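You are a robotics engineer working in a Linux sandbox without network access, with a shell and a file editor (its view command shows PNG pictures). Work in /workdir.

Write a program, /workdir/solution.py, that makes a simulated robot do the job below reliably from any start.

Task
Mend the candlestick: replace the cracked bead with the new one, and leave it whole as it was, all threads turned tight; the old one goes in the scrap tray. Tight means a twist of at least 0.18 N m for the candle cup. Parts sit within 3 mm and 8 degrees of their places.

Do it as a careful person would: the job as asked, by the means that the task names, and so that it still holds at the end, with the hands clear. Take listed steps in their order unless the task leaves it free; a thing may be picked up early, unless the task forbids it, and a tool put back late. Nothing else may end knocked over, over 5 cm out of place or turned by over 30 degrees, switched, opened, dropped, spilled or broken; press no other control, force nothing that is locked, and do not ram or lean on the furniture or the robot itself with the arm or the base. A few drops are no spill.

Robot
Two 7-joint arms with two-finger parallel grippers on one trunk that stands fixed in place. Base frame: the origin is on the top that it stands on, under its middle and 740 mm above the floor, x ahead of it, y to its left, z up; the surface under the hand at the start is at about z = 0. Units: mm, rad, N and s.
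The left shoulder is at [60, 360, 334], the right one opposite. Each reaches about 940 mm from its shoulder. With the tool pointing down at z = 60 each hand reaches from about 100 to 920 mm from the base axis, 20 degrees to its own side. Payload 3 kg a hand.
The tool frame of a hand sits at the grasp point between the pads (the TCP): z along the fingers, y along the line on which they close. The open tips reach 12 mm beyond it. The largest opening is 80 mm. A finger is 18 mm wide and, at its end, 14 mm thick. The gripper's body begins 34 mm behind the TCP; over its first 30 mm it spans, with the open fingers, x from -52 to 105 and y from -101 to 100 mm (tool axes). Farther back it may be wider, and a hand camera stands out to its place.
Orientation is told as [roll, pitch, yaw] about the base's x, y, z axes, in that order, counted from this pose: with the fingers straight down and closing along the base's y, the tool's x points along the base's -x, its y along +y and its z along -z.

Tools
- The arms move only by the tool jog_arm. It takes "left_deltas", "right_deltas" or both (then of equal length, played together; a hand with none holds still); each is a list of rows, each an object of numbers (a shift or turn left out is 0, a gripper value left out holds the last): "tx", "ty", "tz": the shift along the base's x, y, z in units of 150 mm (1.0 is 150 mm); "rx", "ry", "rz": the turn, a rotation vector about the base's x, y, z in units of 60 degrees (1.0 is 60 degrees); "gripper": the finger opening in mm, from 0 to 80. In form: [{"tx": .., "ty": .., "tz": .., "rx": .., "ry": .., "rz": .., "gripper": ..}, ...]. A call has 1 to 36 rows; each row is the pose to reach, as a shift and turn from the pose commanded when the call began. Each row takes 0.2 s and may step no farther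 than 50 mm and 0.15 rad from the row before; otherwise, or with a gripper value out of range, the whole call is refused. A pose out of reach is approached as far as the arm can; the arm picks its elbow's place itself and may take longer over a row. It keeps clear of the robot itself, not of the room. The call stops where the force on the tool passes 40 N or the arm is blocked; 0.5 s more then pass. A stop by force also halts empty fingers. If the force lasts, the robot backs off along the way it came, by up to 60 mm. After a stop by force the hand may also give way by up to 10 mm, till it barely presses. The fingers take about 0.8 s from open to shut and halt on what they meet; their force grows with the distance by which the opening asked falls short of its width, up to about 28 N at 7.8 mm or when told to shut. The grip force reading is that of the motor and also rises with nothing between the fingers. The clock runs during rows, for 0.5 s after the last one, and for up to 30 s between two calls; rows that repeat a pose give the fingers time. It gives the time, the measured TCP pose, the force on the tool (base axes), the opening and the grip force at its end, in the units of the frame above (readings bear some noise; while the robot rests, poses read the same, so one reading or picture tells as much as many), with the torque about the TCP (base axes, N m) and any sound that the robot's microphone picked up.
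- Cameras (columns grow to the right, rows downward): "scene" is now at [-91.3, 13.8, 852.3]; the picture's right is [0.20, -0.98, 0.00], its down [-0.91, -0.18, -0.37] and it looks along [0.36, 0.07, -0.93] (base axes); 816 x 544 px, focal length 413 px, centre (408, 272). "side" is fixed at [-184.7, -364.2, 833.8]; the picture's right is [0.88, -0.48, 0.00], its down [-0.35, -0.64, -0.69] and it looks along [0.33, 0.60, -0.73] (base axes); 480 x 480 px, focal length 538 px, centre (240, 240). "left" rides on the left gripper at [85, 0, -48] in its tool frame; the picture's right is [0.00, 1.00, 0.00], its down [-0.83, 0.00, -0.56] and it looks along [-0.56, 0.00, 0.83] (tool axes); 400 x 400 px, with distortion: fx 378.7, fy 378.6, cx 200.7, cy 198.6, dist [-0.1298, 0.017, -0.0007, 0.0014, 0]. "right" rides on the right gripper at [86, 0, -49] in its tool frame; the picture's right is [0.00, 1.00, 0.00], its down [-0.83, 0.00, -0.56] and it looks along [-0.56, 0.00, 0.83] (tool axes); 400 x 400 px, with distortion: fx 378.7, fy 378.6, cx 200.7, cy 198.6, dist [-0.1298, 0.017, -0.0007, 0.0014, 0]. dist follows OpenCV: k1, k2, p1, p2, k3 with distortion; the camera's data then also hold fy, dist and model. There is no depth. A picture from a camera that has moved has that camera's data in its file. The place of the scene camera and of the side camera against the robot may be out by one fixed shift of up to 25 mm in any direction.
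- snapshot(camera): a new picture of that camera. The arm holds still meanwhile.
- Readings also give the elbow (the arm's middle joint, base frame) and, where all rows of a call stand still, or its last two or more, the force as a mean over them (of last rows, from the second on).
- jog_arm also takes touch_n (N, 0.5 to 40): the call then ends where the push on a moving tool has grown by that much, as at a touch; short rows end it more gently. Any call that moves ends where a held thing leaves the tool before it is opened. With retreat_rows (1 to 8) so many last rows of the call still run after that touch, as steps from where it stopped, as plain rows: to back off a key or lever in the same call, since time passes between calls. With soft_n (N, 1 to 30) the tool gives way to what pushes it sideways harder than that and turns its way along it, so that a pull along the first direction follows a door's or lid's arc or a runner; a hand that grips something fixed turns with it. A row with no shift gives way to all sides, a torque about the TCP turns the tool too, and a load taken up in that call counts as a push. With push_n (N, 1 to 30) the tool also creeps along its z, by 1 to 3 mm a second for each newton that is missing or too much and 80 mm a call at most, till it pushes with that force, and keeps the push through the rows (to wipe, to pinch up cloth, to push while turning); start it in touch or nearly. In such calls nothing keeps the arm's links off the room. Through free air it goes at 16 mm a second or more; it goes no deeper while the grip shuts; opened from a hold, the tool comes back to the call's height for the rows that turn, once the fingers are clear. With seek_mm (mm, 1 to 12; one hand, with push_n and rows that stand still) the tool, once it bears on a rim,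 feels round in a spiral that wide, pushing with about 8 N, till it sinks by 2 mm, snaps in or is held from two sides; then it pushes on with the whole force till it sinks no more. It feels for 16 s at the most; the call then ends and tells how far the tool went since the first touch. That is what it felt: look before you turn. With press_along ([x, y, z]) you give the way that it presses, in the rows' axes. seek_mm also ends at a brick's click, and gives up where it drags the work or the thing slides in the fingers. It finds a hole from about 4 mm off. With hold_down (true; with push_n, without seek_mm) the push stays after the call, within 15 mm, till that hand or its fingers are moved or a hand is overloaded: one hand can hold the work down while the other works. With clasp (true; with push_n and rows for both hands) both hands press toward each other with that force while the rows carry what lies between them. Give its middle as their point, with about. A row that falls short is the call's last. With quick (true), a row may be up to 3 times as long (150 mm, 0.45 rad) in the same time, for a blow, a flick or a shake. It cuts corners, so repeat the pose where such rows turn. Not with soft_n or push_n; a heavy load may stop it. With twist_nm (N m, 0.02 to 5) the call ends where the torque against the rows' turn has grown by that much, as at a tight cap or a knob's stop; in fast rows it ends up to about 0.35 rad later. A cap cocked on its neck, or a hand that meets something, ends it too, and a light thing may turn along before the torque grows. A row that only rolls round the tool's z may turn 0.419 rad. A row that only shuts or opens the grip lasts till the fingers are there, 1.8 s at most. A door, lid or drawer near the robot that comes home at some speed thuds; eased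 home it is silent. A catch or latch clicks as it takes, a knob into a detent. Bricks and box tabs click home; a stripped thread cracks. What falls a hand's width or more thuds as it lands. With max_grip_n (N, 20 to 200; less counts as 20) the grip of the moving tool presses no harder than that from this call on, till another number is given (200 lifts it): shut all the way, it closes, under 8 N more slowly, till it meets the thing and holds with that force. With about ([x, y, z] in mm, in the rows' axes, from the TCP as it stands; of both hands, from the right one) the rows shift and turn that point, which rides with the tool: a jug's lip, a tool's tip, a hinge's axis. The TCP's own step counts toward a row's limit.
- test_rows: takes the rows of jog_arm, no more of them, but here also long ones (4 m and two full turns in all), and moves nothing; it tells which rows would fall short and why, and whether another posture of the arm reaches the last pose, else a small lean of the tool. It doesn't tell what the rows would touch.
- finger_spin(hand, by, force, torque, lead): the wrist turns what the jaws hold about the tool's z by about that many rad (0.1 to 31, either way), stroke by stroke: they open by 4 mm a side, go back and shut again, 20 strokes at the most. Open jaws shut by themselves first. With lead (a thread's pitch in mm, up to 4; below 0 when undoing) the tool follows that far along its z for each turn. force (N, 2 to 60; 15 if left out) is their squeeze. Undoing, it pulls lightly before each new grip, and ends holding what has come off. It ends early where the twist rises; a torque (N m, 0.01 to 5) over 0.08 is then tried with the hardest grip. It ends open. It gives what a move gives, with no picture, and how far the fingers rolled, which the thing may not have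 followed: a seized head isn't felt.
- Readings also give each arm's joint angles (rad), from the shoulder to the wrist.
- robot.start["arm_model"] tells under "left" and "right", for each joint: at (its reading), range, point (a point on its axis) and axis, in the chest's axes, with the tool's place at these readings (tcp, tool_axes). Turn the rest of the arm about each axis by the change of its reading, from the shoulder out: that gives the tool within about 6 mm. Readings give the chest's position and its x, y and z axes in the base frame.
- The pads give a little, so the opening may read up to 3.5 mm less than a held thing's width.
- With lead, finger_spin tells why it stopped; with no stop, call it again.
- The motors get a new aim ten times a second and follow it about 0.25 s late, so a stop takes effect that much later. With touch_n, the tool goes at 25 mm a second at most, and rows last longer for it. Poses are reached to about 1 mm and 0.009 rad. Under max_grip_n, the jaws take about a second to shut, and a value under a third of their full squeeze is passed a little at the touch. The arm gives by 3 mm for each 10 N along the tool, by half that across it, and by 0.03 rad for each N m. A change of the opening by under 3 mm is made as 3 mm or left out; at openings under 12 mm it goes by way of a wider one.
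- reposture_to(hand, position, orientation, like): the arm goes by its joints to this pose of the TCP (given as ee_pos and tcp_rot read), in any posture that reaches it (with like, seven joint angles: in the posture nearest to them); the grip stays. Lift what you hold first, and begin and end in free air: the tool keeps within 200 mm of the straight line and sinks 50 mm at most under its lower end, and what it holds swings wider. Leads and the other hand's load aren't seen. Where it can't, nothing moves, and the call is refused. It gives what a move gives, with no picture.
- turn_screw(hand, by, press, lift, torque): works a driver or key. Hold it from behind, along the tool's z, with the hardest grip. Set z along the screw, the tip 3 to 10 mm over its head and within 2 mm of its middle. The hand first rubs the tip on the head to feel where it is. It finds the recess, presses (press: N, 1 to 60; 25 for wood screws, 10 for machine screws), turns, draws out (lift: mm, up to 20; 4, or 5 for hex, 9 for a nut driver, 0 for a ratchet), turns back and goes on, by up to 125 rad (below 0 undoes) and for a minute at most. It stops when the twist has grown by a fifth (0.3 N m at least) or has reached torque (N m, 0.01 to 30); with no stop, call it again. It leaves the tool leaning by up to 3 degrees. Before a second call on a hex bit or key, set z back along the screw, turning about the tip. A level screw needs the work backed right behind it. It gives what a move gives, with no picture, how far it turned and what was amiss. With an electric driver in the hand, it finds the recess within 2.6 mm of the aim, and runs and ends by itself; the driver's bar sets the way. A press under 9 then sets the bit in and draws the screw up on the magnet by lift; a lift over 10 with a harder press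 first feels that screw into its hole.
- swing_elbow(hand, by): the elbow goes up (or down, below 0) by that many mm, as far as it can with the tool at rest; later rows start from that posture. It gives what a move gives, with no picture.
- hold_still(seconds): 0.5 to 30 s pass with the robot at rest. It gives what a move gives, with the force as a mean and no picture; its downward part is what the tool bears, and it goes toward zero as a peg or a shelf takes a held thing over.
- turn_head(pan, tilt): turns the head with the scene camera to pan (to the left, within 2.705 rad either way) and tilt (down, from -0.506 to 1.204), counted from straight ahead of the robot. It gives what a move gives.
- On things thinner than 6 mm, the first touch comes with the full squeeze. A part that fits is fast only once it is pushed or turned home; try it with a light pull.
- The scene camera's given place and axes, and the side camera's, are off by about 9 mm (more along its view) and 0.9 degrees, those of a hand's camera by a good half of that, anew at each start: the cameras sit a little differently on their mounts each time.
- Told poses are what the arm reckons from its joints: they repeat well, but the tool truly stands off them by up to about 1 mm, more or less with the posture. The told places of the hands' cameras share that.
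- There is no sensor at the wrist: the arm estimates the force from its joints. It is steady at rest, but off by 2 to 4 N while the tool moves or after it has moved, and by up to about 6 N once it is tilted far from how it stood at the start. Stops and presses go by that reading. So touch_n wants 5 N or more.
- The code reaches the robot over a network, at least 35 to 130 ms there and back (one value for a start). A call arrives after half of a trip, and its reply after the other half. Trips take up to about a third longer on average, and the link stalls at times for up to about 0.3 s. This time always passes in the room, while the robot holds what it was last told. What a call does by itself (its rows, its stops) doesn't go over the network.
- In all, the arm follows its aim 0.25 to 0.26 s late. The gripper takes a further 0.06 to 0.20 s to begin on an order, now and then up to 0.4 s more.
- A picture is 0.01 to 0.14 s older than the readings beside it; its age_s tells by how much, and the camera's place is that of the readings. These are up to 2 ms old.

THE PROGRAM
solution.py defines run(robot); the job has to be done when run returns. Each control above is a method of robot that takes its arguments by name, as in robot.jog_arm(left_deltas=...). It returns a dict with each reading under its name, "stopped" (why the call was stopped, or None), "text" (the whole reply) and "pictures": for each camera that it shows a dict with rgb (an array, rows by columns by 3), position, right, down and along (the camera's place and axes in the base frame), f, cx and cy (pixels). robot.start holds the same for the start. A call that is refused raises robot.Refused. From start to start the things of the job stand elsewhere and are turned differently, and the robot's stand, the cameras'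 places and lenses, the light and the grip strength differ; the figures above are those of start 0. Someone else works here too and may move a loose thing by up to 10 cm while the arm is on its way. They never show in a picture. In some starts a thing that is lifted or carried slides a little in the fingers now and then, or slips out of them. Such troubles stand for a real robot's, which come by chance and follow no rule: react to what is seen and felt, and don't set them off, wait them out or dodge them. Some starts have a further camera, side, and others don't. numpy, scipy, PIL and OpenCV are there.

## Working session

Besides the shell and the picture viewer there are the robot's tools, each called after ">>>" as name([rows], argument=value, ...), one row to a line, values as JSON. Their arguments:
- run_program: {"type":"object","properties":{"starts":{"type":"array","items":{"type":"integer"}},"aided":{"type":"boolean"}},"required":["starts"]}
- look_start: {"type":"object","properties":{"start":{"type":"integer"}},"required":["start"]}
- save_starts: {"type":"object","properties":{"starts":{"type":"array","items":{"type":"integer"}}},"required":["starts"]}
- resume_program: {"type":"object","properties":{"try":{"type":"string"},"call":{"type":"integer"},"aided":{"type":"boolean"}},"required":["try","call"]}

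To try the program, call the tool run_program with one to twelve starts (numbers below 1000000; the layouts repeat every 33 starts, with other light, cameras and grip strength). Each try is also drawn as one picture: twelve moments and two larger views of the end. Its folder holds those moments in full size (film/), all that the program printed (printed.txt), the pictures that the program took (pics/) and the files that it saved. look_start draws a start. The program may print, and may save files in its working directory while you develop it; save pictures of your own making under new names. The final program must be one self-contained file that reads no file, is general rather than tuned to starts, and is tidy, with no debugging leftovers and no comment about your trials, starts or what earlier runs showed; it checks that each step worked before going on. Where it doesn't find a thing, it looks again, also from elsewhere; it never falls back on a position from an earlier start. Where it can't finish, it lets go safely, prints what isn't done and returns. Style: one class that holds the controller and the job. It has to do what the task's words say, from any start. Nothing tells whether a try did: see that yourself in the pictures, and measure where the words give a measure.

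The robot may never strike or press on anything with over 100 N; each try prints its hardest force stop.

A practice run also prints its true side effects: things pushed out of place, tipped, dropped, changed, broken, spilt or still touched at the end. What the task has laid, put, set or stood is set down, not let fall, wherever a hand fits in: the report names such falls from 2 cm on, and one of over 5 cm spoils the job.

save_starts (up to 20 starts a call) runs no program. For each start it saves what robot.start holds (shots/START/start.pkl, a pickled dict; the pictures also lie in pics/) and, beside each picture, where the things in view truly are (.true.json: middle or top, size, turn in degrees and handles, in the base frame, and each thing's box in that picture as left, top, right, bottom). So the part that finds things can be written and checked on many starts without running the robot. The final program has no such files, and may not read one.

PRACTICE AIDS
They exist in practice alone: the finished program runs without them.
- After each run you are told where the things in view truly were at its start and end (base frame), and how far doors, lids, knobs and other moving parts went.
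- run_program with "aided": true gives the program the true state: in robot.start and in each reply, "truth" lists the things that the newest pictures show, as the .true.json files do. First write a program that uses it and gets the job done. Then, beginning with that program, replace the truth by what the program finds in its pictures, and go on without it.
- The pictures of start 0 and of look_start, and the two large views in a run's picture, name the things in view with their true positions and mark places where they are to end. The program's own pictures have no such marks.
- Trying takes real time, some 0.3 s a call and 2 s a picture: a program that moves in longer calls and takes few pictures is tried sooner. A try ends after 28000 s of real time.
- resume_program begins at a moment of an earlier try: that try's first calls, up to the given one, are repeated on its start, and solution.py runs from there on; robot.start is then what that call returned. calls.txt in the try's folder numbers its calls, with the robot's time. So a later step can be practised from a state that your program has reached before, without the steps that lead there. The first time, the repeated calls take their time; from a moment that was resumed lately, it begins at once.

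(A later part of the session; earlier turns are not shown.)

```bash
cd /workdir && cat src/b_plan.py
```

```text
class Mender:
    """Holds the controller (kinematics, planning, moves, vision) and the job."""

    def __init__(self, robot):
        self.robot = robot
        self.now = robot.start
        self.limits = np.array(robot.start["arm_model"]["right"]["range"])
        self.limits[3, 0] = ELBOW_BEND
        self.rng = np.random.default_rng(0)
        self.hand = HANDS[0]
        self.cast = {}
        self.mount = {camera: np.zeros(6) for camera in (*HANDS, "scene")}
        self.overview = None
        self.surveyed = None
        self.calibrated = set()
        self.stick = None
        self.tray = None
        self.leaflet = None
        self.stack = list(FOUND)
        self.loose = {}
        self.held = None
        self.lost = []
        self.blanks = []
        self.shunned = []
        self.awkward = {hand: np.zeros((0, 7)) for hand in HANDS}
        self.entered = []
        self.misses = 0
        self.swap = False
        self.wound = THREAD * 2 * np.pi + 0.7
        self.seat = None
        self.twists = []
        self.scrapped = False
        self.tight = False

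    # ------------------------------------------------------------------ kinematics

    @staticmethod
    def spin(axis, angle):
        """Rotation matrices about the x, y or z axis (0, 1, 2) for any array of angles."""
        angle = np.asarray(angle, float)
        turn = np.zeros(angle.shape + (3, 3))
        i, j = (axis + 1) % 3, (axis + 2) % 3
        turn[..., axis, axis] = 1
        turn[..., i, i] = turn[..., j, j] = np.cos(angle)
        turn[..., j, i] = np.sin(angle)
        turn[..., i, j] = -np.sin(angle)
        return turn

    def aim(self, yaw, lean):
        """The tool's axes with the fingers down, leant so that the camera rises, then turned."""
        return self.spin(2, yaw) @ self.spin(1, lean) @ DOWN

    def chain(self, joints, hand=None):
        """Places and axes of an arm's seven links; the last is the tool."""
        hand = hand or self.hand
        joints = np.asarray(joints, float) * SENSE[hand]
        turn = np.broadcast_to(np.eye(3), joints.shape[:-1] + (3, 3))
        place, places, turns = SHOULDER[hand], [], []
        for k in range(7):
            place = place + turn @ LINKS[k]
            turn = turn @ self.spin(1 if k % 2 else 2, joints[..., k])
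            places.append(place)
            turns.append(turn)
        return np.stack(places, -2), np.stack(turns, -3)

    def slack(self, joints):
        """How far the postures are from the nearest joint limit."""
        return np.minimum(joints - self.limits[:, 0], self.limits[:, 1] - joints).min(-1)

    def postures(self, place, turn):
        """Postures that reach a pose, one for each of many angles of the last joint."""
        q7 = np.linspace(*self.limits[6], 72) * SENSE[self.hand][6]
        wrist = turn @ self.spin(2, -q7)
        span = place - wrist @ LINKS[6] - SHOULDER[self.hand]
        upper, fore = np.linalg.norm(LINKS[3:5], axis=1)
        straight = math.atan2(LINKS[3, 0], LINKS[3, 2]) - math.atan2(LINKS[4, 0], LINKS[4, 2])
        found = []
        with np.errstate(invalid="ignore", divide="ignore"):
            q4 = straight + np.arccos(((span ** 2).sum(1) - upper ** 2 - fore ** 2) / (2 * upper * fore))
            in_fore = self.spin(1, -q4) @ LINKS[3] + LINKS[4]
            in_wrist = np.einsum("nij,ni->nj", wrist, span)
            roll = np.arcsin(-in_wrist[:, 1] / in_fore[:, 0])
            for q5 in (roll, np.pi - roll):
                q6 = np.arctan2(in_fore[:, 0] * np.cos(q5), in_fore[:, 2]) - np.arctan2(in_wrist[:, 0], in_wrist[:, 2])
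                arm = wrist @ self.spin(1, -q6) @ self.spin(2, -q5) @ self.spin(1, -q4)
                for s in (1, -1):
                    q1, q3 = np.arctan2(s * arm[:, 1, 2], s * arm[:, 0, 2]), np.arctan2(s * arm[:, 2, 1], -s * arm[:, 2, 0])
                    found.append(np.stack([q1, s * np.arccos(arm[:, 2, 2]), q3, q4, q5, q6, q7], 1))
        middle = self.limits.mean(1)
        found = (np.concatenate(found) * SENSE[self.hand] - middle + np.pi) % (2 * np.pi) - np.pi + middle
        return found[self.slack(found) > 0]

    def follow(self, joints, place, turn):
        """The postures in which short straight moves to these poses end."""
        for _ in range(2):
            places, turns = self.chain(joints)
            axes = np.stack([turns[..., k, :, 1 if k % 2 else 2] for k in range(7)], -2) * SENSE[self.hand][:, None]
            rates = np.concatenate([np.cross(axes, places[..., 6:, :] - places) / 300, axes], -1)
            twist = np.cross(turns[..., 6, :, :], turn, axis=-2).sum(-1) / 2
            error = np.concatenate([(place - places[..., 6, :]) / 300, twist], -1)
            square = np.swapaxes(rates, -1, -2) @ rates + 1e-5 * np.eye(6)
            joints = joints + (rates @ np.linalg.solve(square, error[..., None]))[..., 0]
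        return joints

    # ------------------------------------------------------------------ room around the arms

    def obstacles(self, spare=None):
        """Prisms and balls that this arm must keep off; spare names a part that it may touch."""
        prisms = [*FIXED, UNSEEN] if self.overview is None else list(FIXED)
        if self.stick is not None:
            prisms += [(*self.stick[:2], 0, 0, 0, 52, 0, 22), (*self.stick[:2], 0, 0, 0, 30, 0, 30)]
            if spare not in self.stack:
                prisms.append((*self.stick[:2], 0, 0, 0, 3, 0, ROD_TOP))
                for name in self.stack:
                    part = PARTS[name]
                    prisms.append((*self.stick[:2], 0, 0, 0, part["radius"], 0, part["seat"] + part["height"] / 2))
        for name, (centre, _) in self.loose.items():
            if name != spare:
                prisms.append((*centre[:2], 0, 0, 0, PARTS[name]["radius"] + 2, 0, centre[2] + 20))
        if self.tray is not None:
            (x, y, yaw), (length, width, height, _) = self.tray, TRAY
            for u, v, a, b in ((length - 2, 0, 2, width), (2 - length, 0, 2, width),
                               (0, width - 2, length, 2), (0, 2 - width, length, 2)):
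                prisms.append((*([x, y] + self.spin(2, yaw)[:2, :2] @ [u, v]), yaw, a, b, 0, 0, height))
        if self.leaflet is not None:
            length, depth, height = LEAFLET
            prisms += [(*self.leaflet, length, depth * (1 - t), 10, 0, height * (t + 1 / 8) + 8) for t in np.arange(8) / 8]
        other = HANDS[1 - HANDS.index(self.hand)]
        places, turns = self.chain(self.joints(other), other)
        balls = np.r_[self.arm_balls(places, turns, other), self.hand_balls(places[6], turns[6], 80)]
        return np.array(prisms, np.float32), np.r_[TRUNK, balls]

    def arm_balls(self, places, turns, hand=None):
        link, offsets = ARM[:, 0], ARM[:, 1:4] * [1, SENSE[hand or self.hand][0], 1]
        centres = places[..., link, :] + np.einsum("...nij,nj->...ni", turns[..., link, :, :], offsets)
        return np.concatenate([centres, np.broadcast_to(ARM[:, 4:], centres.shape[:-1] + (1,))], -1)

    @staticmethod
    def hand_balls(place, turn, opening, load=0):
        """Balls that cover the palm, then the fingers, then a held thing of radius load."""
        finger = FINGER + [0, opening / 2, 0, 0]
        local = np.concatenate([PALM, finger, finger * [1, -1, 1, 1], [(0, 0, 0, load)]])
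        centres = place[..., None, :] + local[:, :3] @ np.swapaxes(turn, -1, -2)
        return np.concatenate([centres, np.broadcast_to(local[:, 3:], centres.shape[:-1] + (1,))], -1)

    @staticmethod
    def gaps(balls, obstacles, berth=BERTH):
        """Each ball's distance from the nearest obstacle, the robot's own parts counting as wider by berth."""
        prisms, others = obstacles
        x, y, z = (balls[..., k, None].astype(np.float32) for k in range(3))
        x, y, cos, sin = x - prisms[:, 0], y - prisms[:, 1], np.cos(prisms[:, 2]), np.sin(prisms[:, 2])

        def corner(a, b):
            return np.hypot(np.maximum(a, 0), np.maximum(b, 0)) + np.minimum(np.maximum(a, b), 0)

        side = corner(abs(x * cos + y * sin) - prisms[:, 3], abs(y * cos - x * sin) - prisms[:, 4]) - prisms[:, 5]
        solid = corner(side, np.maximum(prisms[:, 6] - z, z - prisms[:, 7]))
        round_ = (cdist(balls[..., :3].reshape(-1, 3), others[:, :3]) - others[:, 3]).min(1) - berth
        return np.minimum(solid.min(-1), round_.reshape(balls.shape[:-1])) - balls[..., 3]

    def arm_room(self, joints, obstacles):
        """The least distance of the arm's links from the obstacles, the table and each other."""
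        places, turns = self.chain(joints)
        arm = self.arm_balls(places, turns)
        palm = self.hand_balls(places[..., 6, :], turns[..., 6, :, :], 80)[..., :len(PALM), :]
        moving = arm[..., 5:, :]
        room = np.minimum(self.gaps(moving, obstacles, 2), moving[..., 2] - moving[..., 3]).min(-1)
        for near, far, give in ((arm[..., :7, :], arm[..., 14:, :], -2), (arm[..., :7, :], palm, -4),
                                (arm[..., 12:18, :], palm[..., [0, 6, 7, 11, 18, 20], :], 15)):
            between = near[..., :, None, :] - far[..., None, :, :]
            apart = np.linalg.norm(between[..., :3], axis=-1) - near[..., :, None, 3] - far[..., None, :, 3]
            room = np.minimum(room, apart.min((-1, -2)) + give)
        return room

    def free_room(self, joints, obstacles):
        """The least room of a travelling arm, its hand and its load."""
        places, turns = self.chain(joints)
        load = PARTS[self.held[0]]["radius"] + 10 if self.held else 0
        balls = self.hand_balls(places[..., 6, :], turns[..., 6, :, :], self.reading("opening"), load)
        room = np.minimum(self.gaps(balls, obstacles), balls[..., 2] - balls[..., 3]).min(-1)
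        return np.minimum(room, self.arm_room(joints, obstacles))

    # ------------------------------------------------------------------ planning

    def ways(self, places, turns, spare=None, opening=80, extra=0.0):
        """Rate the ways in which an arm can follow one of several paths of the tool.

        places and turns hold one path to a row, extra a cost for each path. Gives a list of
        (cost, row, first posture), the best first.
        """
        turns = np.broadcast_to(turns, places.shape + (3,))
        obstacles = self.obstacles(spare)
        balls = self.hand_balls(places, turns, opening)[..., :-1, :]
        palm = balls[..., :len(PALM), :]
        palm[..., 3] += 2
        room = np.minimum(self.gaps(balls, obstacles).min((1, 2)), (palm[..., 2] - palm[..., 3]).min((1, 2)))
        found = [(row, q) for row in np.flatnonzero(room > 2) for q in self.postures(places[row, 0], turns[row, 0])]
        if not found:
            return []
        rows, begin = (np.array(column) for column in zip(*found))
        here = self.joints()
        cost = (np.broadcast_to(extra, room.shape) + 6 / room.clip(2, 40))[rows]
        cost = cost + 0.5 * np.linalg.norm((begin - here) * EFFORT, axis=1) + 0.25 * (begin[:, [1, 2, 4]] ** 2).sum(1)
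        cost += 3 * (abs(begin[:, 4]) > 1.8) + 3 * np.exp(-cdist(begin, self.awkward[self.hand], "sqeuclidean") / 0.3).sum(1)
        joints, worst = begin, np.zeros(len(rows))
        for k in range(places.shape[1]):
            after = self.follow(joints, places[rows, k], turns[rows, k])
            slack, clear = self.slack(after), self.arm_room(after, obstacles)
            worst = np.maximum(worst, 0.3 / slack.clip(0.01, 0.5) + 40 / clear.clip(1, 70))
            keep = (slack > 0.04) & (clear > 12) & (abs(after - joints)[:, :6].max(1) < 0.35)
            rows, begin, cost, joints, worst = rows[keep], begin[keep], cost[keep], after[keep], worst[keep]
            if not len(rows):
                return []
        return [(cost[i] + worst[i], rows[i], begin[i]) for i in np.argsort(cost + worst)]

    def advance(self, begin, end, clear):
        """The share of each line from a posture in begin to one in end along which clear holds."""
        begin, end = np.broadcast_arrays(begin, end)
        step = 0.03 / (np.linalg.norm((end - begin) * EFFORT, axis=1) + 1e-6)
        done, going = np.zeros(len(begin)), np.arange(len(begin))
        while len(going):
            share = np.minimum(done[going, None] + step[going, None] * np.arange(1, 7), 1)
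            passed = clear(begin[going, None] + share[..., None] * (end - begin)[going, None]).cumprod(1)
            done[going] = np.maximum(done[going], (share * passed).max(1))
            going = going[(passed[:, -1] > 0) & (share[:, -1] < 1)]
        return done

    def route(self, goal):
        """Postures that lead in straight lines of the joints, clear of everything, to goal; none if there are none.

        Random branches grow from both ends till two of them can be joined, with less room asked as time goes on.
        """
        ends, obstacles = np.array([self.joints(), goal]), self.obstacles()
        at_ends, trees = self.free_room(ends, obstacles), [[[end]] for end in ends]

        def clear(joints):
            away = np.linalg.norm((joints[..., None, :] - ends) * EFFORT, axis=-1)
            return self.free_room(joints, obstacles) > (at_ends - 2 + 40 * away).min(-1).clip(None, asked)

        old = [0, 0]
        for asked in np.r_[25, np.arange(25, 10, -1), np.full(45, 10)]:
            tips = [np.array([branch[-1] for branch in tree]) for tree in trees]
            apart = cdist(tips[0] * EFFORT, tips[1] * EFFORT)
            apart += self.rng.uniform(size=apart.shape)
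            pairs = {(i, apart[i].argmin()) for i in range(old[0], len(tips[0]))}
            pairs |= {(apart[:, j].argmin(), j) for j in range(old[1], len(tips[1]))}
            near, far = np.array(sorted(pairs), int).reshape(-1, 2).T
            joined = self.advance(tips[0][near], tips[1][far], clear) == 1
            paths = [trees[0][i] + trees[1][j][::-1] for i, j in zip(near[joined], far[joined])]
            if paths:
                lengths = [np.linalg.norm(np.diff(path, axis=0) * EFFORT, axis=1).sum() for path in paths]
                return self.shorten(paths[np.argmin(lengths)], clear)
            old = [len(tree) for tree in trees]
            for tree, known in zip(trees, tips):
                tree += [tree[stem] + [tip] for stem, tip in self.sprouts(known, clear)]
        return []

    def sprouts(self, known, clear, count=16):
        """Random postures, mostly with the hand higher, that can be reached from known ones: (which, posture)."""
        places, turns = (values[:, 6] for values in self.chain(known))
        weights = np.exp(places[:, 2].clip(0, 330) / 300)
        stems = self.rng.choice(len(known), count, p=weights / weights.sum())
        shifts = self.rng.normal(0, 40, (count, 3)) + 60 * UP * (places[stems, 2:] < 300)
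        aims = self.follow(known[stems], places[stems] + shifts, turns[stems])
        aims += self.rng.normal(0, 0.7, (count, 7)) * self.rng.uniform(size=(count, 1)) ** 2 / EFFORT
        aims = aims.clip(self.limits[:, 0] + 0.06, self.limits[:, 1] - 0.06)
        return [(stem, known[stem] + (1 if share == 1 else 0.8 * share) * (aim - known[stem]))
                for stem, aim, share in zip(stems, aims, self.advance(known[stems], aims, clear)) if share > 0.3]

    def shorten(self, path, clear):
        """Cut the corners of a path of postures; gives it without its first."""
        kept = []
        while len(path) > 1:
            reached = self.advance(path[0], np.array(path[1:]), clear) == 1
            path = path[1 + np.flatnonzero(reached).max(initial=0):]
            kept.append(path[0])
        return kept

    # ------------------------------------------------------------------ moves

    def reading(self, name, hand=None):
        return np.array(self.now[f"{hand or self.hand}_{name}"], float)

    def joints(self, hand=None):
        return self.reading("joint angles", hand)

    def pose(self):
        return self.reading("ee_pos"), Rotation.from_euler("xyz", self.reading("tcp_rot")).as_matrix() @ DOWN

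    def jog(self, rows, **limits):
        """Play rows of (shift, turn vector); tells why the call was stopped, if it was."""
        keys = ("tx", "ty", "tz", "rx", "ry", "rz")
        rows = [dict(zip(keys, map(float, (*(shift / 150), *(turn * 3 / math.pi))))) for shift, turn in rows]
        self.now = self.robot.jog_arm(**{self.hand + "_deltas": rows}, **limits)
        return self.now["stopped"]

    def slide(self, place, turn=None, step=25.0, **limits):
        """Move the tool along a straight line, by step mm a row."""
        here, axes = self.pose()
        twist = np.zeros(3) if turn is None else Rotation.from_matrix(turn @ axes.T).as_rotvec()
        count = min(36, math.ceil(max(np.linalg.norm(place - here) / step, np.linalg.norm(twist) / 0.12, 1)))
        return self.jog([((place - here) * t, twist * t) for t in np.arange(1, count + 1) / count], **limits)

    def roll(self, angle, step, pause=0, **limits):
        """Turn the upright tool about its own axis, anticlockwise as seen from above."""
        count = math.ceil(abs(angle) / step)
        twist = -angle * self.pose()[1][:, 2]
        return self.jog([(np.zeros(3), twist * max(k, 0) / count) for k in range(1 - pause, count + 1)], **limits)

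    def settle(self, place, turn, within=0.4):
        """Go to a nearby pose and correct what is missing; tells whether it was reached."""
        for _ in range(4):
            here, axes = self.pose()
            if np.linalg.norm(place - here) < within and Rotation.from_matrix(turn @ axes.T).magnitude() < within / 60:
                break
            if self.slide(place, turn):
                return False
        return np.linalg.norm(place - self.pose()[0]) < within + 1

    def grip(self, opening):
        self.now = self.robot.jog_arm(**{self.hand + "_deltas": [{"gripper": float(opening)}]})

    def back_away(self):
        """Shift the tool a little, to where the arm has the most room."""
        place, turn = self.pose()
        places = place + np.r_[self.ring(30, 0, 8), self.ring(21, 21, 8), [30 * UP]]
        joints = self.follow(np.tile(self.joints(), (len(places), 1)), places, turn)
        room = self.free_room(joints, self.obstacles()) - 100 * (self.slack(joints) < 0)
        self.slide(places[room.argmax()], step=10)

    def shun(self, joints):
        """Remember a posture that brought trouble, so that others are preferred."""
        self.awkward[self.hand] = np.r_[self.awkward[self.hand], [joints]]

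    def travel(self, goal):
        """Take the arm to a posture; tells whether there was a way."""
        for via in self.route(goal):
            here = self.joints()
            count = math.ceil(abs((via - here) * EFFORT).max() / 0.9)
            for joints in np.linspace(here, via, count + 1)[1:]:
                places, turns = self.chain(joints)
                try:
                    self.now = self.robot.reposture_to(
                        hand=self.hand, position=places[6].tolist(), like=joints.tolist(),
                        orientation=Rotation.from_matrix(turns[6] @ DOWN).as_euler("xyz").tolist())
                except self.robot.Refused:
                    self.back_away()
                    return False
                self.check(not self.now["stopped"], f"the arm was stopped on its way: {self.now['stopped']}")
        return abs(self.joints() - goal).max() < 0.3

    def enter(self, ways):
        """Travel to the start of the best way that can be got to, and give its row."""
        tried = []
        for _, row, joints in ways:
            if len(tried) < 6 and all(abs(joints - other).max() > 0.4 for other in tried):
                if self.travel(joints):
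                    self.entered = [joints]
                    return row
                tried.append(joints)
                self.shun(joints)
        raise LookupError(f"the {self.hand} arm has no clear way there")

    @staticmethod
    def check(condition, trouble):
        if not condition:
            raise RuntimeError(trouble)

    def stand_by(self):
        """Hold the hand high at its own side, the narrow side of the shoulder toward the candlestick."""
        facing = 0.0
        if self.stick is not None:
            x, y, _ = self.stick - SHOULDER[self.hand]
            facing = math.atan2(y * SENSE[self.hand][0], x)
        self.enter((0, 0, REST + share * facing * SWIVEL) for share in (1, 0.6, 0))
```

```bash
cd /workdir && cat src/c_see.py
```

```text
    # ------------------------------------------------------------------ pictures

    @staticmethod
    def frame(axis):
        """The shortest turn that takes the vertical to axis."""
        pivot = np.cross(UP, axis) + [1e-9, 0, 0]
        angle = math.atan2(np.linalg.norm(pivot), axis[2])
        return Rotation.from_rotvec(pivot / np.linalg.norm(pivot) * angle).as_matrix()

    @staticmethod
    def ring(radius, height, count=16):
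        angles = np.arange(count) * 2 * np.pi / count
        return np.stack([radius * np.cos(angles), radius * np.sin(angles), np.full(count, height)], 1)

    @staticmethod
    def grid(centre, radius, step):
        """A column of level points around centre."""
        ticks = np.arange(-radius, radius + step / 2, step)
        return centre + np.stack(np.meshgrid(ticks, ticks, [0]), -1).reshape(-1, 1, 3)

    def view(self, camera=None):
        """Take a picture and prepare it for the search of colours and edges."""
        camera = camera or self.hand
        view = dict(self.robot.snapshot(camera=camera)["pictures"][camera], camera=camera, likeness={})
        view["axes"] = np.array([view["right"], view["down"], view["along"]], float).T
        view["rgb"] = np.asarray(view["rgb"], np.float32)
        soft = cv2.GaussianBlur(view["rgb"], (0, 0), 1.0) + 6
        view["light"] = soft.mean(2)
        chroma = np.log(soft[..., [0, 2]] / soft[..., 1:2])
        table = self.sample(chroma, self.project(view, self.grid(MIDDLE, 170, 8)))[:, 0]
        table = table[np.linalg.norm(table - TABLE_COLOUR, axis=1) < 0.12]
        if camera not in self.cast and len(table) > 150:
            self.cast[camera] = np.median(table, 0) - TABLE_COLOUR
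        view["chroma"] = (chroma - self.cast.get(camera, 0)).astype(np.float32)
        view["blinds"] = []
        if camera in HANDS:
            (place, turn), gap = self.pose(), self.reading("opening") / 2
            finger = np.array([(x, gap + y, z) for x in (-11, 11) for y, z in ((0, 13), (16, 13), (0, -34), (30, -34))])
            view["blinds"] = [place + (finger * [1, side, 1]) @ turn.T for side in (-1, 1)]
        return view

    def likeness(self, view, name):
        """How much each pixel looks like the colour of a thing, from 0 to 1."""
        if name == "dark":
            return np.log(view["light"]) / -0.45
        if name == "ground":
            return np.maximum(self.likeness(view, "table"), self.likeness(view, "tray"))
        if name not in view["likeness"]:
            a, b, spread = (np.array(value, np.float32) for value in COLOURS[name])
            along = ((view["chroma"] - a) @ (b - a) / ((b - a) @ (b - a))).clip(0, 1)
            off = view["chroma"] - a - along[..., None] * (b - a)
            view["likeness"][name] = np.exp(-(off ** 2).sum(2) / (2 * spread ** 2))
        return view["likeness"][name]

    def eye(self, view):
        """A camera's place and axes, with what has been learnt about its mount."""
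        mount = self.mount[view["camera"]]
        return view["position"] + view["axes"] @ mount[:3], view["axes"] @ Rotation.from_rotvec(mount[3:]).as_matrix()

    def project(self, view, points):
        place, axes = self.eye(view)
        local = (points - place) @ axes
        x, y = (np.clip(local[..., k] / local[..., 2].clip(10, None), -1.3, 1.3) for k in (0, 1))
        k1, k2, p1, p2, k3 = view.get("dist", (0, 0, 0, 0, 0))
        r = x * x + y * y
        gain = 1 + r * (k1 + r * (k2 + r * k3))
        x, y = x * gain + 2 * p1 * x * y + p2 * (r + 2 * x * x), y * gain + p1 * (r + 2 * y * y) + 2 * p2 * x * y
        return np.stack([view["f"] * x + view["cx"], view.get("fy", view["f"]) * y + view["cy"]], -1)

    @staticmethod
    def sample(image, pixels):
        """An image's values at a table of pixels; zero outside."""
        return cv2.remap(image, pixels.astype(np.float32), None, cv2.INTER_LINEAR)

    def stack_bodies(self, place, stack):
        """The candlestick with these parts on it, as (name, middle, axes) for each body."""
        bodies = [("foot", place, np.eye(3))] + [(name, place + PARTS[name]["seat"] * UP, np.eye(3)) for name in stack]
        return bodies + ([] if "cup" in stack else [("rod " + stack[-1], place, np.eye(3))])

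    @staticmethod
    def pieces(name):
        if not name.startswith("rod"):
            return SHAPES[name]
        under = PARTS[name.split()[1]]
        return [[(3, under["seat"] + under["height"] / 2), (3, ROD_TOP - 0.8), (2.2, ROD_TOP)]]

    def outlines(self, view, bodies, others=()):
        """The visible outlines of bodies, which others may hide, and a mask of all that they cover.

        Each outline is (index of the body, points in its frame, normals in the picture, colour inside).
        """
        eye = self.eye(view)[0]
        solids = [(np.linalg.norm(middle + axes[:, 2] * np.mean(piece, 0)[1] - eye), index, piece)
                  for index, (name, middle, axes) in enumerate([*bodies, *others]) for piece in self.pieces(name)]
        solids += [(0, None, blind) for blind in view["blinds"]]
        covered = np.zeros(view["light"].shape, np.uint8)
        found = []

        def add(index, loop, colour, joint=-np.inf):
            pixels = self.project(view, middle + loop @ axes.T)
            length = np.r_[0, np.linalg.norm(np.roll(pixels, -1, 0) - pixels, axis=1).cumsum()]
            steps = np.linspace(0, length[-1], int(np.clip(length[-1] / 5, 16, 90)), endpoint=False)
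            points, before, after = (np.stack([np.interp(steps + d, length[:-1], c, period=length[-1]) for c in loop.T], 1)
                                     for d in (0, -1.5, 1.5))
            at, before, after = (self.project(view, middle + p @ axes.T) for p in (points, before, after))
            normals = (after - before)[:, ::-1] * [1, -1]
            normals *= np.sign(((at - at.mean(0)) * normals).sum()) / (np.linalg.norm(normals, axis=1)[:, None] + 1e-9)
            seen = ((at > 2) & (at < np.array(covered.shape[::-1]) - 3)).all(1)
            seen &= (self.sample(covered, at[None])[0] == 0) & (points[:, 2] > joint + 0.1)
            if seen.any():
                found.append((index, points[seen], normals[seen], colour))

        for _, index, piece in sorted(solids, key=first):
            if index is None:
                hull = cv2.convexHull(self.project(view, piece).astype(np.float32))[:, 0]
            else:
                name, middle, axes = [*bodies, *others][index]
                surface = np.concatenate([self.ring(radius, height, 64) for radius, height in piece])
                pixels = self.project(view, middle + surface @ axes.T).astype(np.float32)
                corners = cv2.convexHull(pixels, returnPoints=False)[:, 0]
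                hull = pixels[corners]
                last, joint = piece == self.pieces(name)[-1], -np.inf if piece == self.pieces(name)[0] else piece[0][1]
                if index < len(bodies) and np.ptp(hull, axis=0).min() > 1:
                    add(index, surface[corners], name if name in COLOURS else "dark" if name == "foot" else None, joint)
                    for radius, height, inside, steep in RINGS.get(name.split()[0], ()) * last:
                        sight = (eye - middle) @ axes - height * UP
                        if sight[2] * np.sign(height) > steep * np.linalg.norm(sight):
                            add(index, self.ring(radius, height, 64), inside)
            cv2.fillConvexPoly(covered, hull.round().astype(np.int32), 255)
            cv2.polylines(covered, [hull.round().astype(np.int32)], True, 255, 3)
        return found, covered

    def edges(self, view, pixels, normals, colour, reach):
        """The best edge within reach of each pixel along its normal: how far out, and whether it is clear."""
        steps = np.arange(-reach - 4, reach + 4.01, 0.5)
        rays = pixels[:, None] + steps[:, None] * normals[:, None]
        aside = normals[:, None, ::-1] * [1, -1]
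        profile = np.mean([self.sample(view["rgb"], rays + aside * d) for d in (-1.2, 0, 1.2)], 0)
        profile = 255 * (profile / 255) ** 2
        slope = profile[:, 7:-5] - profile[:, 5:-7] + 0.6 * (profile[:, 8:-4] - profile[:, 4:-8])
        strength = np.linalg.norm(slope, axis=2)
        merit = strength / (2 * profile[:, 6:-6].mean(2) + 25) * np.exp(-0.3 * (steps[6:-6] / reach) ** 2)
        if colour in ("dark", "bright"):
            merit *= (slope.sum(2) > 0) == (colour == "dark")
        elif colour:
            like = self.sample(self.likeness(view, colour), rays)
            merit *= (0.35 + like[:, :-12]) * (1.2 - like[:, 12:])
        inside = ((rays > 1) & (rays < np.array(view["light"].shape[::-1]) - 2)).all(2)
        merit *= inside[:, 4:-8] & inside[:, 8:-4]
        peaks = (strength[:, 1:-1] >= strength[:, :-2]) & (strength[:, 1:-1] > strength[:, 2:])
        rows, best = np.arange(len(pixels)), (merit[:, 1:-1] * peaks).argmax(1) + 1
        a, b, c = (strength[rows, best + d] for d in (-1, 0, 1))
        offset = steps[best + 6] + 0.25 * (c - a) / np.maximum(2 * b - a - c, 1e-6)
        return offset, peaks[rows, best - 1] & (merit[rows, best] > 0.05)

    def fit(self, views, build, spread, reaches=(7, 4, 2.5), others=()):
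        """Fit the bodies that build(values) gives to the edges in views.

        spread tells how far each value may lie from zero. Gives the values, for each body the share
        of its outline that was found in its place, and a merit by which to compare fits.
        """
        values = np.zeros(len(spread))
        for reach in reaches:
            bodies, marks = build(values), []
            for view in views:
                for index, points, normals, colour in self.outlines(view, bodies, others)[0]:
                    pixels = self.project(view, bodies[index][1] + points @ bodies[index][2].T)
                    offset, clear = self.edges(view, pixels, normals, colour, reach)
                    marks.append((view, index, points, normals, (pixels * normals).sum(1) + offset, clear))

            def misses(values):
                bodies = build(values)
                return [(self.project(view, bodies[index][1] + points @ bodies[index][2].T) * normals).sum(1) - edge
                        for view, index, points, normals, edge, _ in marks]

            def errors(values):
                off = np.concatenate([[]] + [miss[mark[-1]] for miss, mark in zip(misses(values), marks)])
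                scale = reach / 4
                return np.r_[np.sign(off) * scale * np.sqrt(np.log1p((off / scale) ** 2)), values / spread]

            values = least_squares(errors, values, x_scale=spread, max_nfev=15).x
        sought, found = np.zeros((2, len(build(values))))
        for miss, mark in zip(misses(values), marks):
            sought[mark[1]] += len(miss)
            found[mark[1]] += (mark[-1] & (abs(miss) < 1.4)).sum()
        return values, found / sought.clip(8), (found - 0.4 * sought).sum()

    def bodies(self, but=None):
        """The candlestick, the loose parts and the held one as they are known, except but."""
        found = [(name, centre, self.frame(axis)) for name, (centre, axis) in self.loose.items() if name != but]
        if self.stick is not None and but != "stick":
            found += self.stack_bodies(self.stick, self.stack)
        if self.held and but != self.held[0]:
            (name, centre, axis), (place, turn) = self.held, self.pose()
            found.append((name, place + turn @ centre, self.frame(turn @ axis)))
        return found

    def probes(self, name):
        """Sets of a colour, points about a thing's place that show it, and points that don't."""
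        ring = self.ring
        if name == "stick":
            top = PARTS[self.stack[-1]]
            return [("dark", ring(45, 17), ring(60, 0)), ("table", ring(62, 0), ring(10, 51)),
                    (self.stack[-1], ring(0.75 * top["radius"], top["seat"] + 0.3 * top["height"]), ring(40, top["seat"]))]
        if name == "tray":
            edge = ring(2, 0, 24) + [0, 0, 1]
            edge[:, :2] /= abs(edge[:, :2]).max(1, keepdims=True)
            inner, outer = (edge * [TRAY[0] + d, TRAY[1] + d, 18] for d in (-6, 8))
            return [("tray", inner, outer), ("table", outer, inner)]
        if name == "leaflet":
            length, depth, height = LEAFLET
            edge = [(u, 0) for u in np.linspace(-1, 1, 12)] + [(u, v) for u in (-1, 1) for v in (0.1, 0.2, 0.3, 0.4)]
            inner = np.array([(u * (length - 9), depth * (v - 0.96), height * (v + 0.04)) for u, v in edge])
            outer = np.array([(u * (length + 12), depth * (v - 1) - (0 if v else 12), height * v) for u, v in edge])
            return [("paper", inner, outer), ("table", outer, inner)]
        radius = PARTS[name]["radius"]
        inner, outer = np.r_[ring(0.72 * radius, 0, 12), ring(0.45 * radius, 0, 6)], ring(34, 0)
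        return [(name, inner, outer), ("ground", outer, inner)]

    def locate(self, view, name, centre, radius):
        """Search a picture for a thing within radius of centre: its rough place, yaw and score."""
        free = (self.outlines(view, [], self.bodies(name))[1] == 0).astype(np.float32)
        if name in PARTS and self.leaflet is not None:
            tent = np.array([(u, v, 1 - abs(v)) for u in np.linspace(-1, 1, 15) for v in np.linspace(-1, 1, 15)]) * LEAFLET
            pixels = self.project(view, tent @ self.spin(2, self.leaflet[2]).T + [*self.leaflet[:2], 0])
            cv2.fillConvexPoly(free, cv2.convexHull(pixels.round().astype(np.int32)), 0)
        probes = [(np.dstack([self.likeness(view, colour) * free, free]), *sides) for colour, *sides in self.probes(name)]
        yaws = {"tray": np.arange(12) * np.pi / 12, "leaflet": np.arange(-8, 9) * 0.08 - np.pi / 2}.get(name, np.zeros(1))
        step = {"tray": 9, "leaflet": 12}.get(name, max(3, radius / 80))
        for fine in (False, True):
            places, scores = self.grid(centre, radius, step), []
            for yaw in yaws:
                score = np.ones(len(places))
                for thing, blank in self.blanks:
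                    score *= (thing != name) | (np.linalg.norm(places[:, 0, :2] - blank[:2], axis=1) > 25)
                for image, *sides in probes:
                    inner, outer = (self.sample(image, self.project(view, places + side @ self.spin(2, yaw).T)).mean(1)
                                    for side in sides)
                    contrast = inner[:, 0] / (inner[:, 1] + 1e-6) - outer[:, 0] / (outer[:, 1] + 1e-6)
                    score = score * contrast.clip(0, 1.2) * (2.5 * np.minimum(inner[:, 1], outer[:, 1]) - 0.5).clip(0, 1)
                scores.append(score ** (1 / len(probes)))
            scores = np.array(scores)
            row, best = np.unravel_index(scores.argmax(), scores.shape)
            if fine:
                weight = (scores - 0.95 * scores.max()).clip(0) + 1e-12
                return weight.sum(0) @ places[:, 0] / weight.sum(), weight.sum(1) @ yaws / weight.sum(), scores.max()
            centre, radius, step = places[best, 0], 2 * step, step / 4
            yaws = yaws[row] + (np.arange(-4, 5) * (yaws[1] - yaws[0]) / 4 if len(yaws) > 1 else np.zeros(1))
```

```bash
cd /workdir && cat src/d_look.py
```

```text
    # ------------------------------------------------------------------ finding things

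    def watch(self, target, distance, lean, extra=0.0):
        """Take a picture of target with the hand's camera, from the side that is easiest."""
        turns = self.aim(YAWS, lean)
        places = target - turns @ (LENS + distance * SIGHT)
        ways = self.ways(places[:, None], turns[:, None], extra=extra)
        row = self.enter(way for way in ways if self.free_room(way[2], self.obstacles()) > 15)
        return self.view(), YAWS[row]

    def notice(self, view, name, centre=MIDDLE, radius=420):
        """Note where a picture shows a thing; tells whether it does."""
        height = PARTS[name]["height"] / 2 if name in PARTS else 0
        place, yaw, score = self.locate(view, name, np.array([*centre[:2], height]), radius)
        if score < 0.5:
            return False
        if name in PARTS:
            self.loose[name] = place, UP
        else:
            setattr(self, name, place if name == "stick" else (*place[:2], yaw))
        return True

    def survey(self):
        """Get both arms out of the way and look over the table from the head."""
        for self.hand in HANDS:
            self.stand_by()
        self.now = self.robot.turn_head(pan=0.0, tilt=1.2)
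        self.overview = self.view("scene")
        self.notice(self.overview, "leaflet", *LEAFLET_SITE)
        self.lost = [name for name in ("stick", "tray", "new") if not self.notice(self.overview, name)]
        self.surveyed = self.stick
        if self.stick is not None:
            self.take_over(min(HANDS, key=self.handicap))

    def handicap(self, hand):
        """What it costs an arm to work at the candlestick."""
        self.hand = hand
        turns = self.aim(YAWS, PARTS["cracked"]["lean"])
        paths = self.paths(np.tile(self.stick + PARTS["cracked"]["seat"] * UP, (len(YAWS), 1)), turns, 100)
        ways = self.strokes(np.pi)[0], self.ways(paths, turns[:, None], "cracked", 60)
        return sum(way[0][0] if way else 50 for way in ways) + self.stick[1] * SHOULDER[hand][1] / 40000

    def take_over(self, hand):
        """Go on with this hand, the other standing by."""
        self.hand = HANDS[1 - HANDS.index(hand)]
        self.stand_by()
        self.hand = hand

    def lookouts(self):
        """Pictures in which to search, from more and more places."""
        yield self.view()
        self.stand_by()
        yield self.view("scene")
        for x, y in ((90, 0), (250, -180), (250, 180), (60, 190), (60, -190), (330, 0), (300, 400), (300, -400)):
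            try:
                yield self.watch(np.array([x, y, 0.0]), 380, 0.7)[0]
            except LookupError:
                continue

    def search(self, name):
        """Find a thing that isn't where it was thought to be."""
        if name in PARTS and self.on_rod(name):
            self.stack.append(name)
        elif not any(self.notice(view, name) for view in self.lookouts()):
            self.blanks = []
            raise RuntimeError(f"can't find {NAMES[name]}")
        self.lost.remove(name)

    def miss(self, name, place):
        """Give a thing up for lost, as it isn't at place."""
        self.loose.pop(name, None)
        self.lost.insert(0, name)
        self.blanks.append((name, place))
        raise RuntimeError(f"{NAMES[name]} isn't where it was")

    def on_rod(self, name):
        """Whether a part has dropped onto the rod."""
        if self.stick is None or PARTS[name]["seat"] != PARTS[FOUND[len(self.stack)]]["seat"]:
            return False
        view = self.watch(self.stick + 110 * UP, 220, 0.0)[0]
        return self.fit_stick([view], self.stack + [name], (14, 7, 4, 2.5))[1][len(self.stack) + 1] > 0.55

    def fit_stick(self, views, stack, reaches, lift=1e-3, mount=False):
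        """Fit the candlestick, its parts with their play on the rod, and if asked the camera's mount."""
        def build(values):
            if mount:
                self.mount[self.hand] = values[-6:]
            bodies = self.stack_bodies(self.stick + values[:3], stack)
            for k, name in enumerate(stack):
                play = [*values[4 + 2 * k:6 + 2 * k], values[3] * (name == "cup")]
                bodies[k + 1] = name, bodies[k + 1][1] + play, np.eye(3)
            return bodies

        spread = [10, 10, lift, 3] + [0.4, 0.4] * len(stack) + [5, 5, 5, 0.01, 0.01, 0.01] * mount
        values, support, _ = self.fit(views, build, np.array(spread), reaches, self.bodies("stick"))
        return build(values), support

    def sight_stick(self, view):
        """Measure the candlestick; gives the middle of its top part."""
        for again in (False, True):
            if again and not self.notice(view, "stick", self.stick, 130):
                break
            bodies, support = self.fit_stick([view], self.stack, (14, 7, 4, 2.5))
            if support[len(self.stack)] > 0.45 and np.sort(support)[-2] > 0.45:
                self.stick = bodies[0][1] * [1, 1, 0]
                return bodies[len(self.stack)][1]
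        return self.miss("stick", self.stick)

    def calibrate(self):
        """Learn how the hand's camera sits from several views of the candlestick, and right the survey."""
        views, yaws = [], []
        for height, distance, lean in ((120, 235, 0.0), (135, 200, 0.0), (150, 180, 0.6), (160, 150, 0.0)):
            alike = sum(np.maximum(np.cos(YAWS - yaw) + 0.4, 0) for yaw in yaws) if lean == 0 else 0
            try:
                view, yaw = self.watch(self.stick + height * UP, distance, lean, 3 * alike)
            except LookupError:
                continue
            if not views and not self.notice(view, "stick", self.stick, 130):
                self.miss("stick", self.stick)
            views.append(view)
            yaws += [yaw] * (lean == 0)
        if len(views) < 3:
            raise LookupError(f"the {self.hand} arm has too few views of the candlestick")
        bodies, support = self.fit_stick(views, self.stack, (24, 14, 8, 4, 2.5), mount=True)
        self.check(np.median(support) > 0.6, "the views of the candlestick don't agree")
        self.stick = bodies[0][1] * [1, 1, 0]
        if not self.calibrated and self.surveyed is not None and np.linalg.norm(self.stick - self.surveyed) < 55:
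            self.mount["scene"][:3] = (self.stick - self.surveyed) @ self.overview["axes"]
            self.notice(self.overview, "leaflet", *LEAFLET_SITE)
            for name in {"tray", "new"} - set(self.lost):
                self.notice(self.overview, name)
        self.calibrated.add(self.hand)

    def resting(self, name, place, axis):
        """The middle of a part that lies at place with its axis so, on the table or in the tray."""
        level = max(radius * math.hypot(*axis[:2]) - height * axis[2] for piece in SHAPES[name] for radius, height in piece)
        return np.array([*place[:2], level + TRAY[3] * self.in_tray(place)])

    def in_tray(self, place, margin=0):
        if self.tray is None:
            return False
        local = (place[:2] - self.tray[:2]) @ self.spin(2, self.tray[2])[:2, :2]
        return bool((abs(local) < np.array(TRAY[:2]) - margin).all())

    def sight_loose(self, view, name):
        """Measure where a loose part lies and how; gives its middle and its axis."""
        if not self.notice(view, name, self.loose[name][0], 130):
            self.miss(name, self.loose[name][0])
        place, others = self.loose[name][0], self.bodies(name)
        blob = self.likeness(view, name) * (self.outlines(view, [], others)[1] == 0) > 0.5
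        for _ in range(3):
            places = self.grid(place, 27, 1.5)
            place = np.average(places[:, 0], 0, self.sample(blob.astype(np.float32), self.project(view, places))[:, 0] + 1e-3)

        def attempt(shift, start, tilt):
            def build(values):
                axis = self.frame(start) @ Rotation.from_rotvec([*values[2:], 0]).apply(UP)
                return [(name, self.resting(name, place + shift + [*values[:2], 0], axis), self.frame(axis))]

            values, support, merit = self.fit([view], build, np.array([8, 8, tilt, tilt]), (16, 9, 5, 2.5), others)
            _, centre, axes = build(values)[0]
            return merit, support[0], centre, axes[:, 2]

        best = max((attempt(shift, UP, 1e-4) for shift in (0 * UP, *self.ring(5, 0, 5))), key=first)
        if best[1] < 0.8:
            starts = [self.spin(2, yaw) @ self.spin(1, tilt) @ UP for yaw in YAWS[::2] for tilt in (0.5, 0.95, 1.5)]
            tilted = max((attempt(0, start, 0.3) for start in starts), key=first)
            best = tilted if tilted[0] > best[0] + 5 and tilted[3][2] < 0.98 else best
        if best[1] < 0.45:
            self.miss(name, place)
        self.loose[name] = best[2:]
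        return best[2:]

    def sight_held(self, view):
        """Measure how the held part sits between the fingers; tells whether it could be made out."""
        (name, centre, axis), (place, turn) = self.held, self.pose()

        def attempt(sag, tilt):
            def posed(values):
                return centre + values[:3] - sag * UP @ turn, Rotation.from_rotvec([*values[3:], 0]).apply(axis)

            def build(values):
                middle, along = posed(values)
                return [(name, place + turn @ middle, self.frame(turn @ along))]

            values, support, merit = self.fit([view], build, np.array([0.8, 1, 0.8, tilt / 10, tilt]), (12, 6, 3, 2.5))
            return merit, support[0], *posed(values)

        best = attempt(0, 1e-4)
        for tilt, margin in ((1e-4, 3), (0.15, 8)):
            other = max((attempt(sag, tilt) for sag in (-3, 0, 3, 6, 10)), key=first)
            if other[0] > best[0] + margin and (tilt < 0.1 or other[3] @ axis < math.cos(0.07)):
                best = other
        if best[1] > 0.5:
            self.held = name, *best[2:]
        return best[1] > 0.5
```

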